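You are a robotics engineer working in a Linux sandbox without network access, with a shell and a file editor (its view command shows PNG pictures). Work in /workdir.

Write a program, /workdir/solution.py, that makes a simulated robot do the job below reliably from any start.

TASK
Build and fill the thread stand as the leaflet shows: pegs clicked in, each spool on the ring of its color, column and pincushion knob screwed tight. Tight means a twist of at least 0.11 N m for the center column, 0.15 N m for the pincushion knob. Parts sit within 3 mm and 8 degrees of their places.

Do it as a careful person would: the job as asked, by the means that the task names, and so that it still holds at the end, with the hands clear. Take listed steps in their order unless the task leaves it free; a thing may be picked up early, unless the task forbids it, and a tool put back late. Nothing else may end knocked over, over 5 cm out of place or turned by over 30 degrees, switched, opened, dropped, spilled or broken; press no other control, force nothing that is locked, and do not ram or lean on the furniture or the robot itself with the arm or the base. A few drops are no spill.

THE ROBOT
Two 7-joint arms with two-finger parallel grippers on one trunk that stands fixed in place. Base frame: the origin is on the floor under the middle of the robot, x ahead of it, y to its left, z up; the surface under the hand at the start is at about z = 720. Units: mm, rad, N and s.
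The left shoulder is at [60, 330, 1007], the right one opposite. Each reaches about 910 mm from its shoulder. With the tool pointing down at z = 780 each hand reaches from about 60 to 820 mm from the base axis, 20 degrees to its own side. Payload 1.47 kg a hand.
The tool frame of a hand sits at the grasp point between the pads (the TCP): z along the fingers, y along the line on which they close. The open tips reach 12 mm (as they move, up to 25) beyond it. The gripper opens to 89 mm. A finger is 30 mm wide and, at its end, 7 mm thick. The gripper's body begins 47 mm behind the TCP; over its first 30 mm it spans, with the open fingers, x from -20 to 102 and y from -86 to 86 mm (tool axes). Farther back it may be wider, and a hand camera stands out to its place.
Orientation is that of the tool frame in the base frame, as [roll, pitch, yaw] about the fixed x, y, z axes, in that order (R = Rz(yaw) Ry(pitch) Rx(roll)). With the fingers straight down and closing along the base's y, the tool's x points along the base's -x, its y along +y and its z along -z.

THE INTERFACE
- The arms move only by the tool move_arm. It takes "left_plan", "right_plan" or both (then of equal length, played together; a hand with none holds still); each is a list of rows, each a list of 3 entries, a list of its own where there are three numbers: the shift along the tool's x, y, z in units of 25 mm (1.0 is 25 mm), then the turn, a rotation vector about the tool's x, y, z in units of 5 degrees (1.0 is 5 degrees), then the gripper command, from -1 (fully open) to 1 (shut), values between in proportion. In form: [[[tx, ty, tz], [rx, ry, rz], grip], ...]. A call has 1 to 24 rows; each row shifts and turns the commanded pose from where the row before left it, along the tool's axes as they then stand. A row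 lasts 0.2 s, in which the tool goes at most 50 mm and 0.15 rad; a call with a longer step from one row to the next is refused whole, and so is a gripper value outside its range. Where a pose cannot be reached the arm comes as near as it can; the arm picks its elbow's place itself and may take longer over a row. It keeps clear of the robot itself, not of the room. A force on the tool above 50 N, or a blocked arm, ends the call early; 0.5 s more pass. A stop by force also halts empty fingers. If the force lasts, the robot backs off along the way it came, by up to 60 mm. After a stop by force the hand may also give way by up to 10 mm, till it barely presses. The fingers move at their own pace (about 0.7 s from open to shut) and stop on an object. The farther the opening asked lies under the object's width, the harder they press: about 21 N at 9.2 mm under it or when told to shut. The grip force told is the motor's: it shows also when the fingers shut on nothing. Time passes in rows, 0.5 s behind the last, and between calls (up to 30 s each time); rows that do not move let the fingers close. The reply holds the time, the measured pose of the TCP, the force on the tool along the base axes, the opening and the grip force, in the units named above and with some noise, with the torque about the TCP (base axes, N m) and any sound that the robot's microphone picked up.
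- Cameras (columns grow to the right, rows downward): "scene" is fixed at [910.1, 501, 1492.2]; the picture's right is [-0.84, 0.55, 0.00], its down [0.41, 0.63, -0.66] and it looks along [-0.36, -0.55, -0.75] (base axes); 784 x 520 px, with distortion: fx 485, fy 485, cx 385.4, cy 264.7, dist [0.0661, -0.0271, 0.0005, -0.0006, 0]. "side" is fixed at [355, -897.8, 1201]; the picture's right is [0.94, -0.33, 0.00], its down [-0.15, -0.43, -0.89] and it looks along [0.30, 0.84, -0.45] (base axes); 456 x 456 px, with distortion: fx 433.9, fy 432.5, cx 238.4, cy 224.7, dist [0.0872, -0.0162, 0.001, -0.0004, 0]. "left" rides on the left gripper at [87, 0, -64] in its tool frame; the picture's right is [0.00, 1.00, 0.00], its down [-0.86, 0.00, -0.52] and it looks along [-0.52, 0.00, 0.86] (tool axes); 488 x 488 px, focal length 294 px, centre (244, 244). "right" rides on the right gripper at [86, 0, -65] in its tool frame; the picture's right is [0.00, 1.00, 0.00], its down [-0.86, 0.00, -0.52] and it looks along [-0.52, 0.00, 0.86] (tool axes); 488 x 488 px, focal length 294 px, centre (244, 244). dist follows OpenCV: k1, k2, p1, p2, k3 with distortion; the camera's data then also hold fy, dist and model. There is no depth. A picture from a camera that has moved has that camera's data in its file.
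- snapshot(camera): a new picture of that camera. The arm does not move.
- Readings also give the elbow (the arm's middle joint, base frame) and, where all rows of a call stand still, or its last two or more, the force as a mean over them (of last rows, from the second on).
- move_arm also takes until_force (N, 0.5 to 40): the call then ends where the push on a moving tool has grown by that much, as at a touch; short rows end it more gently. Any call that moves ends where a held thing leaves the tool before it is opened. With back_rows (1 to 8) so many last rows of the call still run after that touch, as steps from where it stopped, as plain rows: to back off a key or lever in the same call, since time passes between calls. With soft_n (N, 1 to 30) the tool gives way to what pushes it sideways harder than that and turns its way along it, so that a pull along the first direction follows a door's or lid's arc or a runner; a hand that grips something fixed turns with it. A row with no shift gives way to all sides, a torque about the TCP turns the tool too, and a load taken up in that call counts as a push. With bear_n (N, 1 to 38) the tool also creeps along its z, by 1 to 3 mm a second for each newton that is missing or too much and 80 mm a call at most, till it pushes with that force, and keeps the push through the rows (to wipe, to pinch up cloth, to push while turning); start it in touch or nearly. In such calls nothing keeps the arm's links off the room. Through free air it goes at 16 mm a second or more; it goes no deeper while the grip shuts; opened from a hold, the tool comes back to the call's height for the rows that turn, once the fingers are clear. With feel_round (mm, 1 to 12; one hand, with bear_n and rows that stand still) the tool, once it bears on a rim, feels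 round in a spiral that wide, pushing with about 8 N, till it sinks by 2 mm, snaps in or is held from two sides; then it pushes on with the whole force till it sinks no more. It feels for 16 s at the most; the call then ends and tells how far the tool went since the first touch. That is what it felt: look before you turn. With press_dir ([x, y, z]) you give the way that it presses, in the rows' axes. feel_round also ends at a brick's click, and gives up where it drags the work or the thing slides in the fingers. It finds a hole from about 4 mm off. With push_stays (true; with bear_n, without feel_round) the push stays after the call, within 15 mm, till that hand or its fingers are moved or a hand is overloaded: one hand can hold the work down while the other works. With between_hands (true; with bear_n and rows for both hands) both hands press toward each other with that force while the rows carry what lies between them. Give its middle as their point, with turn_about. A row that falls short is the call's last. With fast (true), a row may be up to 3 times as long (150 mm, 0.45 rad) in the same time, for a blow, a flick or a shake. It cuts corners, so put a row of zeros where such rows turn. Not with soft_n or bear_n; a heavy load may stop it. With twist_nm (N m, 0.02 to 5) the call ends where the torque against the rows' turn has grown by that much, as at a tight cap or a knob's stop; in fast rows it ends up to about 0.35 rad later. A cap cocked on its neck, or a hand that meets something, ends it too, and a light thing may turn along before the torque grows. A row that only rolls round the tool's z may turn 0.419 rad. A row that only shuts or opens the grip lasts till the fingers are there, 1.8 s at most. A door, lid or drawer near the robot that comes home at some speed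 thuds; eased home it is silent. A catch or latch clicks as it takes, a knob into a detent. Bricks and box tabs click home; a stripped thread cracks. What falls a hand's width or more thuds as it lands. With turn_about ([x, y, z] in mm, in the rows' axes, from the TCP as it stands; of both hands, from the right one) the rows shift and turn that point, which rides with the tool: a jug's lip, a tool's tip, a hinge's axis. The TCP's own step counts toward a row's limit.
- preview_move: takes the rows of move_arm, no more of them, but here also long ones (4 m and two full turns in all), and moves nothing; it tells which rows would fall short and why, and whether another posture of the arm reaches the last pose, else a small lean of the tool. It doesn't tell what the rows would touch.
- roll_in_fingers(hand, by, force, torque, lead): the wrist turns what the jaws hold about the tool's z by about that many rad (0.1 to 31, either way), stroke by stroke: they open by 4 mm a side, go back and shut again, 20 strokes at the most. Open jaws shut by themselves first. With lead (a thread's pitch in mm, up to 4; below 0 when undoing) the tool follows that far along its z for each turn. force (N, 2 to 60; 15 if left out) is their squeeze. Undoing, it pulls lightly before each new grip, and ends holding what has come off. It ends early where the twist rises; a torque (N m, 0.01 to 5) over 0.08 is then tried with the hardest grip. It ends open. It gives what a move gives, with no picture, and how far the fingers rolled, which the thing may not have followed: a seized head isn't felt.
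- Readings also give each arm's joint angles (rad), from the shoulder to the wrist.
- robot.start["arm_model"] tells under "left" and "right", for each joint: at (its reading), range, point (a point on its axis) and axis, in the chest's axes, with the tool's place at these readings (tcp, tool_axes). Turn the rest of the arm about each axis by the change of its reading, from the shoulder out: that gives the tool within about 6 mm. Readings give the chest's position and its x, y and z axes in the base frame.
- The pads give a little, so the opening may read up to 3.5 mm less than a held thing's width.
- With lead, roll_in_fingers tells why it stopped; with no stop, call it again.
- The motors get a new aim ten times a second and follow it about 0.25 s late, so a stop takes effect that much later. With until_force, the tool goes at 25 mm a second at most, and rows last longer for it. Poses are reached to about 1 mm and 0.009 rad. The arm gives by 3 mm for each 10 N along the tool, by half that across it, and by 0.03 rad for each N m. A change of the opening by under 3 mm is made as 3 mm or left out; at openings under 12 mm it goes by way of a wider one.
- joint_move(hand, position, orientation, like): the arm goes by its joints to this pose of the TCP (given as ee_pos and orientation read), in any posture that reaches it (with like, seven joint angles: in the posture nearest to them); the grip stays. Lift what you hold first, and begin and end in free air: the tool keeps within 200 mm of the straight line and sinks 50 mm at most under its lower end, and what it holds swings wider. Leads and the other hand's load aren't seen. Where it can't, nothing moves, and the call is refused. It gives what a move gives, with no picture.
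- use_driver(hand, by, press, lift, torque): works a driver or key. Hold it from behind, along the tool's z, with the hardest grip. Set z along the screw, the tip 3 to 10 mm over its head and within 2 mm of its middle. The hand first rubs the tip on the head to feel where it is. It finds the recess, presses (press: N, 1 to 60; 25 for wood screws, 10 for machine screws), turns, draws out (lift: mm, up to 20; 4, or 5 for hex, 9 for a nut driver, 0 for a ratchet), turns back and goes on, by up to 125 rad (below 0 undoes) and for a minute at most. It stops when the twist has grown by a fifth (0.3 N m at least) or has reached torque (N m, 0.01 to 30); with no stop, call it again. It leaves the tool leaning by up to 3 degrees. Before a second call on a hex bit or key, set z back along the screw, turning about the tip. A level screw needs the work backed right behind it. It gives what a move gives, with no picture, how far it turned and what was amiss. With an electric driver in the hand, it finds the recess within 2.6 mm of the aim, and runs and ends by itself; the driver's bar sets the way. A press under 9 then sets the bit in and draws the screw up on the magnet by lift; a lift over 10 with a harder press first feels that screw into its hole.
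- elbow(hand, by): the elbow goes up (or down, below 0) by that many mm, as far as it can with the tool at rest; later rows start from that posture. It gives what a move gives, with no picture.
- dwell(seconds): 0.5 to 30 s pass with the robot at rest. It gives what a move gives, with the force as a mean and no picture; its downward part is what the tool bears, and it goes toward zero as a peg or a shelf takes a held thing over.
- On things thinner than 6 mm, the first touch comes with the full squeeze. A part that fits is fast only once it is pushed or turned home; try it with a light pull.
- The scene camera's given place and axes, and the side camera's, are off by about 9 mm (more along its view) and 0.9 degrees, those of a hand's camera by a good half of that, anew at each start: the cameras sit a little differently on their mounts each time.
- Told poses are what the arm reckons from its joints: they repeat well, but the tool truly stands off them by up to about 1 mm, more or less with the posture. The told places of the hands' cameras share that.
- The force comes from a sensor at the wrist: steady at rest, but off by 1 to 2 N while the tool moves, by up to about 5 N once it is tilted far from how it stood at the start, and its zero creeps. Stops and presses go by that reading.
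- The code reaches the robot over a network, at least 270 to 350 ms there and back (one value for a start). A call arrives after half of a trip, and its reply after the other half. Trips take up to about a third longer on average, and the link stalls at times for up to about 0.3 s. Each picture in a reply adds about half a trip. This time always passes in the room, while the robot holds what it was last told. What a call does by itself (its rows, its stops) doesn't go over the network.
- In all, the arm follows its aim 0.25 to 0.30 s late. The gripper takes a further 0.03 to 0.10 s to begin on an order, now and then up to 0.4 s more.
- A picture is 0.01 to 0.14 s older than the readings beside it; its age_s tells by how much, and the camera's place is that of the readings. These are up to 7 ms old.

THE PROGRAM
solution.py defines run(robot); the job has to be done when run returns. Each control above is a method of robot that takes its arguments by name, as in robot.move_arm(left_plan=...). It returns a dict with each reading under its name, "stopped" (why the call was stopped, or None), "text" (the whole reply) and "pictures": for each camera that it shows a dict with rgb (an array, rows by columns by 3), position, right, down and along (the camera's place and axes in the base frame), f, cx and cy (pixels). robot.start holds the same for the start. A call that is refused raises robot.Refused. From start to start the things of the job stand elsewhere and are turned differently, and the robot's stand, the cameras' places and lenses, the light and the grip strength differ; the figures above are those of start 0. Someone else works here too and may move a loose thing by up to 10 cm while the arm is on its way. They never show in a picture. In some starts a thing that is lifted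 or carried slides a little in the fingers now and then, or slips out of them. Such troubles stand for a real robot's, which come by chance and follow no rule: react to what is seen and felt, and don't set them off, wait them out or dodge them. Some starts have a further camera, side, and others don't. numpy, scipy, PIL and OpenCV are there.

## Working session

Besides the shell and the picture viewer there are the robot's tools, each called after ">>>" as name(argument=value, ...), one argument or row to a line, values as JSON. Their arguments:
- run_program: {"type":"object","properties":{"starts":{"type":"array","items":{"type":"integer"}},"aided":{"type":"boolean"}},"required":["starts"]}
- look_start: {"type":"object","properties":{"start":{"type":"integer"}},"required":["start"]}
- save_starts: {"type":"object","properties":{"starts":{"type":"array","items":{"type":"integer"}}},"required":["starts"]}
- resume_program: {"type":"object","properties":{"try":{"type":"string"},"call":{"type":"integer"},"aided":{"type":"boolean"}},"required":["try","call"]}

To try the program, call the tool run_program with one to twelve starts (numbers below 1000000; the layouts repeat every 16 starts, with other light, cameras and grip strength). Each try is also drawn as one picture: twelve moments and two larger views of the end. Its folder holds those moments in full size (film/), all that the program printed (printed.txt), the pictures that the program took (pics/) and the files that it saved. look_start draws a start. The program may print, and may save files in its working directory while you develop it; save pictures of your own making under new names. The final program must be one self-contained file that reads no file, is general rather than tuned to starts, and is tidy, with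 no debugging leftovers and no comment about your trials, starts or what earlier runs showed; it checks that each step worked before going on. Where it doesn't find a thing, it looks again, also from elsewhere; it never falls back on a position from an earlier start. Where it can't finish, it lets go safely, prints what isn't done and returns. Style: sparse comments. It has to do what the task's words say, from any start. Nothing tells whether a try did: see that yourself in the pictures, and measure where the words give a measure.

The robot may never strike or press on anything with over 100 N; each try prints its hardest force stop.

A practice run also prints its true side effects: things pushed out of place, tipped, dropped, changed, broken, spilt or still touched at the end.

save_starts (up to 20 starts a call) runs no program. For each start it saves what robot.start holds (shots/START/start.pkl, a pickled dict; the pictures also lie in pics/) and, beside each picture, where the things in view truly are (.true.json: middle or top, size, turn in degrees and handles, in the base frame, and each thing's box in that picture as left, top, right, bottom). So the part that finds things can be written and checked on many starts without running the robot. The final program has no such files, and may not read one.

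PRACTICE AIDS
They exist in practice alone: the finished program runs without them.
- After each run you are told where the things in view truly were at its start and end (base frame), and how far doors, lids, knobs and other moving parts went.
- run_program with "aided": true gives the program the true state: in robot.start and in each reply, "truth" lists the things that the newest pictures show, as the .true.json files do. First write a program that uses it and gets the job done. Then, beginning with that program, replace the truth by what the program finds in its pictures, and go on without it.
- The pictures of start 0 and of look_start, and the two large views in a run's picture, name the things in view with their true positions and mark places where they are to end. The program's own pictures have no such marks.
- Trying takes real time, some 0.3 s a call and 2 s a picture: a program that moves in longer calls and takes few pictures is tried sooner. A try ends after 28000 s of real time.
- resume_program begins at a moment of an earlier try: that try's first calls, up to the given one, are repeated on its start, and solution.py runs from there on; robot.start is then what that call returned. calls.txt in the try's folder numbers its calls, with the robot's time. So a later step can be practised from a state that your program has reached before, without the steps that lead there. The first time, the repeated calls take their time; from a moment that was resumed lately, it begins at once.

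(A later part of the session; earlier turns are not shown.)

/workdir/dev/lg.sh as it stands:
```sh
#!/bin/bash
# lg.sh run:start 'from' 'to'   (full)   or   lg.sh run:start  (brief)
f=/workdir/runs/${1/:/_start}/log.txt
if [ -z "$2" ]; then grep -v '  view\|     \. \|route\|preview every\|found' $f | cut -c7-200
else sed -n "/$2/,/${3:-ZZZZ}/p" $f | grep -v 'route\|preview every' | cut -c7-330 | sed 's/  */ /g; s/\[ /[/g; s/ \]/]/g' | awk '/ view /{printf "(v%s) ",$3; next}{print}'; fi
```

>>> run_program(
  starts=[6,9,14,7],
)

```text
start 6: the program ran to its end; ended at 965 s after 369 calls; force stops 0; side effects: none; picture: runs/008_start6/film.png
truly, at the start (base frame, mm): red wooden spool middle [563.0, -409.0, 748.0], turned -84.0 degrees; orange wooden spool middle [497.0, -180.0, 748.0], turned 121.0 degrees; yellow wooden spool middle [732.0, 326.0, 748.0], turned -72.0 degrees; green wooden spool middle [634.0, -305.0, 748.0], turned -69.0 degrees; blue wooden spool middle [630.0, -365.0, 748.0], turned -90.0 degrees; purple wooden spool middle [603.0, 93.0, 748.0], turned -45.0 degrees; bobbin tier middle [715.0, 125.0, 737.0], turned -90.0 degrees; wound bobbin middle [740.0, 202.0, 732.0], turned -161.0 degrees; wound bobbin middle [489.0, 208.0, 732.0], turned -162.0 degrees; wound bobbin middle [703.0, -339.0, 732.0], turned -153.0 degrees; wound bobbin middle [663.0, -414.0, 732.0], turned 25.0 degrees; center column middle [761.0, -385.0, 738.0], turned -64.0 degrees; spool peg middle [550.0, 85.0, 759.0], turned 180.0 degrees; spool peg middle [550.0, -215.0, 759.0], turned 180.0 degrees; spool peg middle [550.0, 135.0, 759.0], turned 180.0 degrees; spool peg middle [550.0, -265.0, 759.0], turned 180.0 degrees
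truly, at the end (base frame, mm): red wooden spool middle [563.0, -409.0, 748.0], turned -84.0 degrees; orange wooden spool middle [497.0, -180.0, 748.0], turned 121.0 degrees; yellow wooden spool middle [694.0, -84.0, 764.0], turned -77.0 degrees; green wooden spool middle [634.0, -305.0, 748.0], turned -69.0 degrees; blue wooden spool middle [630.0, -365.0, 748.0], turned -90.0 degrees; purple wooden spool middle [603.0, 93.0, 748.0], turned -45.0 degrees; bobbin tier middle [645.0, -47.0, 820.0], turned -158.0 degrees; wound bobbin middle [676.0, -60.0, 821.0], turned 71.0 degrees; wound bobbin middle [658.0, -16.0, 821.0], turned 136.0 degrees; wound bobbin middle [614.0, -34.0, 821.0], turned -166.0 degrees; wound bobbin middle [632.0, -78.0, 821.0], turned -25.0 degrees; center column middle [644.0, -48.0, 789.0], turned 109.0 degrees; spool peg middle [790.0, -52.0, 727.0], turned -124.0 degrees; spool peg middle [550.0, -215.0, 759.0], turned 180.0 degrees; spool peg middle [694.0, -85.0, 763.0], turned 67.0 degrees; spool peg middle [550.0, -265.0, 759.0], turned 180.0 degrees
peg at yellow: the peg isn't in its place
peg at yellow: the peg lay otherwise than it had seemed
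peg at yellow: the peg lay otherwise than it had seemed
peg at yellow: the peg lay otherwise than it had seemed
peg at yellow: the fingers missed the peg
pincushion knob: the knob wasn't where it had been seen
pincushion knob: the knob lay otherwise than it had seemed
Not done: peg at orange, peg at red, peg at purple, peg at blue, peg at green, orange spool, red spool, purple spool, blue spool, green spool

start 9: the program ran to its end; ended at 817 s after 299 calls; force stops 0; side effects: none; picture: runs/008_start9/film.png
truly, at the start (base frame, mm): red wooden spool middle [597.0, -201.0, 748.0], turned 162.0 degrees; orange wooden spool middle [492.0, -54.0, 748.0], turned -91.0 degrees; yellow wooden spool middle [765.0, 268.0, 748.0], turned -85.0 degrees; green wooden spool middle [524.0, -370.0, 748.0], turned 139.0 degrees; blue wooden spool middle [601.0, -351.0, 748.0], turned 2.0 degrees; purple wooden spool middle [597.0, 186.0, 748.0], turned -84.0 degrees; bobbin tier middle [731.0, 178.0, 737.0], turned 101.0 degrees; wound bobbin middle [492.0, 237.0, 732.0], turned 40.0 degrees; wound bobbin middle [558.0, 318.0, 732.0], turned 1.0 degrees; wound bobbin middle [680.0, -294.0, 732.0], turned 171.0 degrees; wound bobbin middle [672.0, -361.0, 732.0], turned -63.0 degrees; center column middle [764.0, -153.0, 737.0], turned -130.0 degrees; spool peg middle [550.0, 135.0, 759.0], turned 180.0 degrees; spool peg middle [550.0, -165.0, 759.0], turned 180.0 degrees; spool peg middle [550.0, 185.0, 759.0], turned 180.0 degrees; spool peg middle [550.0, -215.0, 759.0], turned 180.0 degrees
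truly, at the end (base frame, mm): red wooden spool middle [597.0, -201.0, 748.0], turned 162.0 degrees; orange wooden spool middle [492.0, -54.0, 748.0], turned -91.0 degrees; yellow wooden spool middle [690.0, -27.0, 764.0], turned -28.0 degrees; green wooden spool middle [524.0, -370.0, 748.0], turned 139.0 degrees; blue wooden spool middle [601.0, -351.0, 748.0], turned 2.0 degrees; purple wooden spool middle [597.0, 186.0, 748.0], turned -84.0 degrees; bobbin tier middle [633.0, -3.0, 820.0], turned 36.0 degrees; wound bobbin middle [666.0, -9.0, 821.0], turned -6.0 degrees; wound bobbin middle [639.0, 30.0, 821.0], turned -150.0 degrees; wound bobbin middle [600.0, 2.0, 821.0], turned 124.0 degrees; wound bobbin middle [628.0, -37.0, 821.0], turned -10.0 degrees; center column middle [634.0, -3.0, 789.0], turned 134.0 degrees; spool peg middle [691.0, -27.0, 763.0], turned -147.0 degrees; spool peg middle [550.0, -165.0, 759.0], turned 180.0 degrees; spool peg middle [550.0, 185.0, 759.0], turned 180.0 degrees; spool peg middle [550.0, -215.0, 759.0], turned 180.0 degrees
Stopped: the knob isn't in its place.
l in SCREW_SQUEEZE else Setback)(f"the {part.name} isn't in its place")
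<run_path>.Trouble: the knob isn't in its place

Not done: peg at orange, peg at red, peg at purple, peg at blue, peg at green, orange spool, red spool, purple spool, blue spool, green spool, pincushion knob

start 14: the program ran to its end; ended at 436 s after 187 calls; force stops 0; side effects: none; picture: runs/008_start14/film.png
truly, at the start (base frame, mm): red wooden spool middle [497.0, -295.0, 748.0], turned 137.0 degrees; orange wooden spool middle [480.0, -175.0, 748.0], turned 22.0 degrees; yellow wooden spool middle [534.0, 277.0, 748.0], turned 8.0 degrees; green wooden spool middle [524.0, 50.0, 748.0], turned -159.0 degrees; blue wooden spool middle [647.0, -391.0, 748.0], turned -67.0 degrees; purple wooden spool middle [499.0, 143.0, 748.0], turned -38.0 degrees; bobbin tier middle [715.0, 125.0, 737.0], turned -90.0 degrees; wound bobbin middle [675.0, 337.0, 732.0], turned -153.0 degrees; wound bobbin middle [726.0, 209.0, 732.0], turned -40.0 degrees; wound bobbin middle [641.0, -452.0, 732.0], turned -15.0 degrees; wound bobbin middle [599.0, -362.0, 732.0], turned 9.0 degrees; center column middle [704.0, -464.0, 738.0], turned 60.0 degrees; spool peg middle [550.0, 85.0, 759.0], turned 180.0 degrees; spool peg middle [550.0, -215.0, 759.0], turned 180.0 degrees; spool peg middle [550.0, 135.0, 759.0], turned 180.0 degrees; spool peg middle [550.0, -265.0, 759.0], turned 180.0 degrees
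truly, at the end (base frame, mm): red wooden spool middle [497.0, -295.0, 748.0], turned 137.0 degrees; orange wooden spool middle [480.0, -175.0, 748.0], turned 22.0 degrees; yellow wooden spool middle [703.0, -40.0, 764.0], turned 39.0 degrees; green wooden spool middle [524.0, 50.0, 748.0], turned -159.0 degrees; blue wooden spool middle [647.0, -391.0, 748.0], turned -67.0 degrees; purple wooden spool middle [499.0, 143.0, 748.0], turned -38.0 degrees; bobbin tier middle [644.0, -62.0, 820.0], turned -100.0 degrees; wound bobbin middle [675.0, 337.0, 732.0], turned -153.0 degrees; wound bobbin middle [672.0, -43.0, 821.0], turned -102.0 degrees; wound bobbin middle [641.0, -452.0, 732.0], turned -15.0 degrees; wound bobbin middle [599.0, -362.0, 732.0], turned 9.0 degrees; center column middle [644.0, -62.0, 789.0], turned -135.0 degrees; spool peg middle [703.0, -40.0, 762.0], turned 161.0 degrees; spool peg middle [550.0, -215.0, 759.0], turned 180.0 degrees; spool peg middle [550.0, 135.0, 759.0], turned 180.0 degrees; spool peg middle [550.0, -265.0, 759.0], turned 180.0 degrees
bobbin 1: the bobbin isn't in its place
bobbin 1: there is no place to look from
bobbin 1: there is no place to look from
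bobbin 1: there is no place to look from
bobbin 1: there is no place to look from
bobbin 1: there is no place to look from
bobbin 1: there is no place to look from
bobbin 1: there is no place to look from
bobbin 1: there is no place to look from
bobbin 1: there is no place to look from
bobbin 1: there is no place to look from
bobbin 1: there is no place to look from
Stopped: it failed too often.
File "solution.py", line 1708, in fill
    raise Trouble("it failed too often")
<run_path>.Trouble: it failed too often

Not done: peg at orange, peg at red, peg at purple, peg at blue, peg at green, orange spool, red spool, purple spool, blue spool, green spool, bobbin 1, bobbin 2, bobbin 3, bobbin 4, pincushion knob

start 7: the program ran to its end; ended at 437 s after 178 calls; force stops 0; side effects: none; picture: runs/008_start7/film.png
truly, at the start (base frame, mm): red wooden spool middle [550.0, -228.0, 748.0], turned -4.0 degrees; orange wooden spool middle [645.0, 183.0, 748.0], turned 168.0 degrees; yellow wooden spool middle [590.0, 348.0, 748.0], turned -93.0 degrees; green wooden spool middle [646.0, -380.0, 748.0], turned -162.0 degrees; blue wooden spool middle [740.0, -256.0, 748.0], turned -61.0 degrees; purple wooden spool middle [654.0, 247.0, 748.0], turned -54.0 degrees; bobbin tier middle [792.0, 240.0, 737.0], turned 93.0 degrees; wound bobbin middle [789.0, 343.0, 732.0], turned 8.0 degrees; wound bobbin middle [596.0, 414.0, 732.0], turned 98.0 degrees; wound bobbin middle [667.0, -314.0, 732.0], turned 158.0 degrees; wound bobbin middle [706.0, -314.0, 732.0], turned -19.0 degrees; center column middle [741.0, -140.0, 738.0], turned -157.0 degrees; spool peg middle [600.0, 185.0, 759.0], turned 180.0 degrees; spool peg middle [600.0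, -115.0, 759.0], turned 180.0 degrees; spool peg middle [600.0, 235.0, 759.0], turned 180.0 degrees; spool peg middle [600.0, -165.0, 759.0], turned 180.0 degrees
truly, at the end (base frame, mm): red wooden spool middle [550.0, -228.0, 748.0], turned -4.0 degrees; orange wooden spool middle [645.0, 183.0, 748.0], turned 168.0 degrees; yellow wooden spool middle [751.0, 60.0, 764.0], turned -40.0 degrees; green wooden spool middle [646.0, -380.0, 748.0], turned -162.0 degrees; blue wooden spool middle [740.0, -256.0, 748.0], turned -61.0 degrees; purple wooden spool middle [654.0, 247.0, 748.0], turned -54.0 degrees; bobbin tier middle [694.0, 35.0, 820.0], turned 84.0 degrees; wound bobbin middle [721.0, 57.0, 821.0], turned -9.0 degrees; wound bobbin middle [596.0, 414.0, 732.0], turned 98.0 degrees; wound bobbin middle [667.0, -314.0, 732.0], turned 158.0 degrees; wound bobbin middle [706.0, -314.0, 732.0], turned -19.0 degrees; center column middle [695.0, 36.0, 789.0], turned 128.0 degrees; spool peg middle [751.0, 61.0, 763.0], turned -172.0 degrees; spool peg middle [600.0, -115.0, 759.0], turned 180.0 degrees; spool peg middle [600.0, 235.0, 759.0], turned 180.0 degrees; spool peg middle [600.0, -165.0, 759.0], turned 180.0 degrees
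bobbin 1: the bobbin isn't in its place
bobbin 1: there is no place to look from
bobbin 1: there is no place to look from
bobbin 1: there is no place to look from
bobbin 1: there is no place to look from
bobbin 1: there is no place to look from
bobbin 1: there is no place to look from
bobbin 1: there is no place to look from
bobbin 1: there is no place to look from
bobbin 1: there is no place to look from
bobbin 1: there is no place to look from
bobbin 1: there is no place to look from
Stopped: it failed too often.
File "solution.py", line 1708, in fill
    raise Trouble("it failed too often")
<run_path>.Trouble: it failed too often

Not done: peg at orange, peg at red, peg at purple, peg at blue, peg at green, orange spool, red spool, purple spool, blue spool, green spool, bobbin 1, bobbin 2, bobbin 3, bobbin 4, pincushion knob
```

```bash
cd /workdir; dev/lg.sh 008:6 | sed 's/  */ /g; s/\[ /[/g; s/ \]/]/g' | cut -c1-140 | head -60
```

```text
 35] mount [4.883 -3.644 2.495 0. 0.007 -0.003] [644.45 -64.28 725.26] 0.5236242247958868
 65] mount [4.02 6.584 -6.863 0. -0.001 0.012] [644.24 -65.33 725.29] 0.5209320442559925
 69] ===== center column
 69] plan column right pitch 78 w 24 depth 4.5 open 38 [762.5 -393.2 757.4 -4.3 0.2 0.] [482.7 -45.5 781.6 -3.1 0. -1.4]
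 104] measure column [760.3 -383.7 737.5] moved [-0.1 -0.1 0.3] tilt 90.8 0.66 0.66
 107] measure column [760.3 -383.7 737.4] moved [0. 0. -0.1] tilt 90.9 0.69 0.68
 113] gripped 23.7 [-0.3 -0.6 21.1]
 120] in hand [-0.6 -0.6 -0.2] [0.001 -0.004 0.004] [0.45] slid [-4.4 -1.2 1.2] [-0. 0.01 -0.] 0.38
 124] set down [-0.2 -0.1 -1.1]
 127] plan column right final pitch 0 w 24 depth 12.0 open 38 [502.8 -45.1 790.6 -1.7 0. -0.] [644.2 -65.3 806.6 -1.7 0. -0.]
 134] measure column [500.7 -44. 772.3] moved [-2.1 1. -0.] tilt 0.1 0.45 0.45
 137] measure column [500.6 -44.1 772.4] moved [-0.1 -0. 0.1] tilt 0.0 0.56 0.57
 144] gripped 23.1 [-0.4 0.3 13.2]
 147] carrier base [644.4 -64.4 725.3] 30.0 0.75
 147] in hand [-0.2 -0.2 0.] [0.004 -0.01 0.] [0.52] slid [-2.1 -0.3 2.9] [0.02 -0.01 0.] 0.43
 149] in hand [-0.2 0.1 0.] [0.003 0. 0.] [0.49] slid [-1.8 0.1 2.6] [0.01 0. 0.] 0.4
 149] carrier base [644.5 -64.3 725.3] 30.0 0.76
 151] at [0.4 0.4 15.3] 0.0
 153] at [0.4 0.5 4.1] 0.9
 258] peek
 258] wider 6 0.07 0.71
 258] carrier base [643.4 -60.5 725.3] 2.0 0.71
 267] twist 0.2 5.2
 272] wider 6 0.13 0.71
 272] carrier base [643.1 -60.7 725.3] 1.7 0.71
 272] placed center column [-0.1 -0.3 -0.5] 0.0 0.59
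 272] ===== peg at yellow
 272] plan peg right final pitch 0 w 7 depth 9.0 open 21 [548.7 85.1 795.8 -1.4 0. -0.] [705.1 -58.9 799.4 -2.6 0. -0.]
 276] measure peg [549.4 85.9 758.6] moved [0.6 0.7 -0.] tilt 0.1 0.77 0.74
 279] measure peg [549.4 85.9 758.4] moved [0. 0. -0.2] tilt 0.2 0.82 0.49
 284] gripped 6.8 [0.1 -0.2 15.7]
 290] carrier base [642.9 -60.8 725.3] 1.7 0.7
 290] in hand [0.2 -1.1 0.] [0.001 0.005 0.] [0.47] slid [-2.2 -1.2 3.1] [0.06 -0. 0.] 0.47
 293] in hand [-0.3 -0. 0.] [0.002 -0.002 -0.] [0.51] slid [-0.6 -0.1 9.9] [0.01 -0. 0.] 0.55
 293] carrier base [642.9 -60.7 725.3] 1.6 0.68
 297] at [0.1 -0.9 15.8] 0.0
 299] at [-0.2 -0.5 12.1] 0.4
 318] at [-0.1 -3.4 6.6] 0.1
 322] pushed [1.1 -0.9 6.1] 11.9 0
 351] carrier base [643.2 -60.7 725.3] 1.6 0.69
 351] placed peg at yellow [-0.1 0.1 -0.6] 0.0 0.08
 354] carrier base [643. -60.7 725.3] 1.6 0.72
 354] placed peg at yellow [-0.6 -0.5 -1.6] 0.0 0.13
 358] carrier base [643.1 -60.7 725.3] 1.6 0.76
 358] placed peg at yellow [-0.5 -0.2 -0.7] -0.0 0.1
 358] SETBACK the peg isn't in its place
 358] plan peg right final pitch 0 w 7 depth 9.0 open 21 [704.2 -59.2 798.7 -2.6 0. -0.] [705.1 -58.9 799.4 -2.6 0. -0.]
 362] measure peg [715.9 -19.4 744.6] moved [11.5 39.8 -17.] tilt 92.3 0.36 0.36
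 362] SETBACK the peg lay otherwise than it had seemed
 368] plan peg left pitch 85 w 7 depth 1.1 open 16 [708.6 1.5 769.4 5. -0. -0.] [530.4 69.8 781.7 3.8 1. -1.1]
 374] measure peg [691.4 8.7 747.4] moved [-24.5 28.1 2.9] tilt 89.4 0.4 0.4
 374] SETBACK the peg lay otherwise than it had seemed
 382] plan peg right pitch 78 w 7 depth 1.1 open 21 [673.6 28.1 770.7 -0.8 -0.2 -0.1] [533.7 67.1 784.6 -2.3 1. -0.9]
 387] measure peg [652.9 26.4 747.7] moved [-38.4 17.6 0.2] tilt 91.7 0.43 0.43
 387] SETBACK the peg lay otherwise than it had seemed
 387] plan peg right pitch 70 w 7 depth 2.2 open 21 [626.4 36.3 769.8 -0.2 -0.2 -0.3] [538. 66.5 787.5 -2.1 1.1 -0.6]
 392] measure peg [654.1 23. 748.1] moved [1.1 -3.4 0.5] tilt 84.9 0.38 0.38
 395] measure peg [650.9 24.3 749.2] moved [-3.2 1.3 1.1] tilt 85.7 0.33 0.29
 400] gripped 0.0 [-0.1 0.4 22.2]
 403] SETBACK the fingers missed the peg
```

View /workdir/runs/008_start6/film.png

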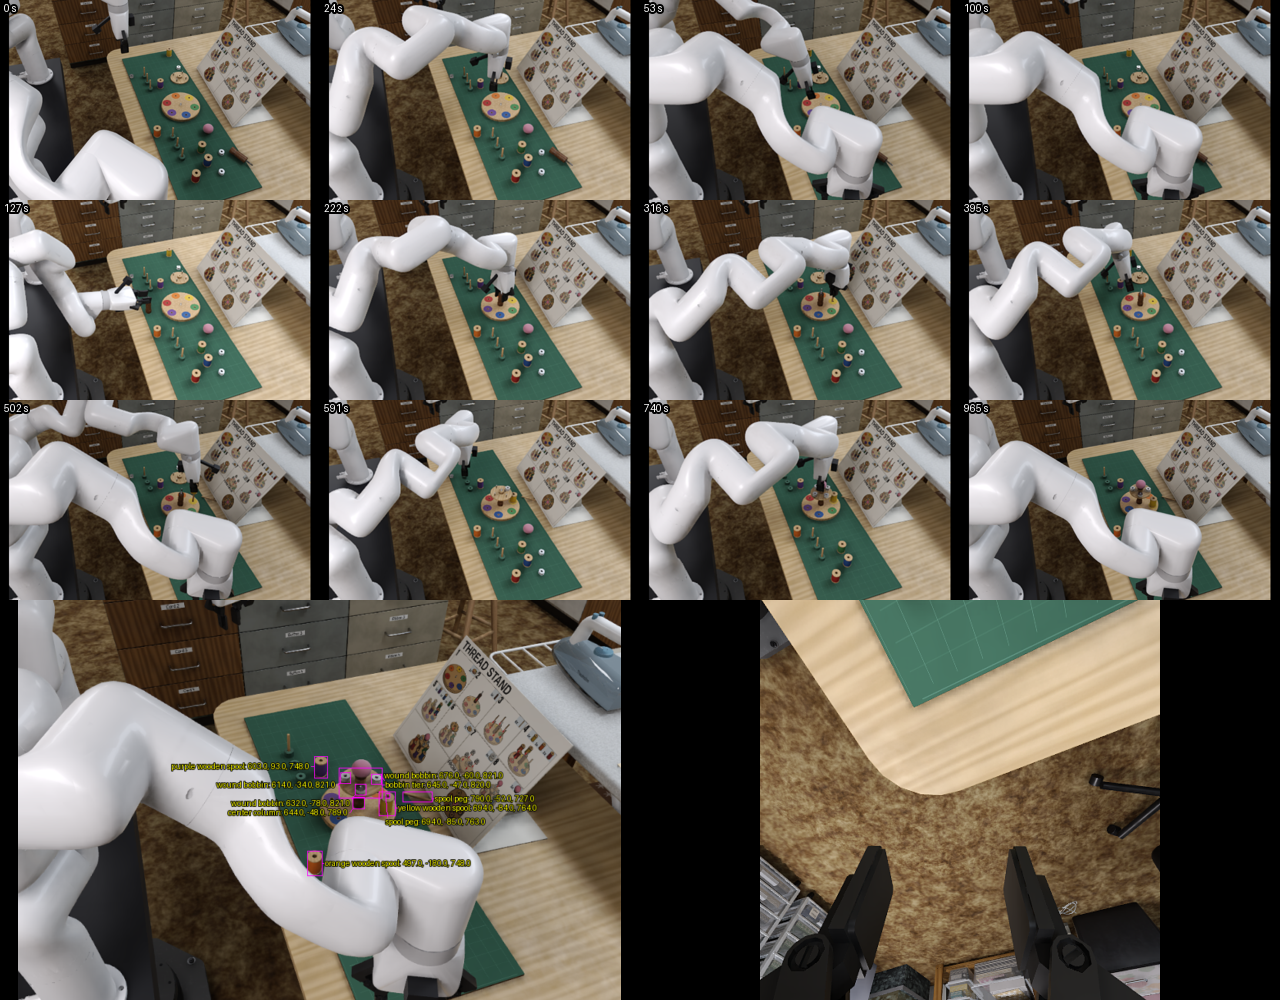

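```bash
cd /workdir; ls; wc -l src/*; cat dev/lg.sh
```

```text
dev
pics
runs
shots
solution.py
src
start0
tmp
   84 src/a_head.py
  124 src/b_models.py
  224 src/c_view.py
  273 src/d_world.py
  197 src/e_arm.py
  223 src/f_plan.py
  603 src/g_job.py
   26 src/z_dbg.py
 1754 total
#!/bin/bash
# lg.sh run:start 'from' 'to'   (full)   or   lg.sh run:start  (brief)
f=/workdir/runs/${1/:/_start}/log.txt
if [ -z "$2" ]; then grep -v '  view\|     \. \|route\|preview every\|found' $f | cut -c7-200
else sed -n "/$2/,/${3:-ZZZZ}/p" $f | grep -v 'route\|preview every' | cut -c7-330 | sed 's/  */ /g; s/\[ /[/g; s/ \]/]/g' | awk '/ view /{printf "(v%s) ",$3; next}{print}'; fi
```

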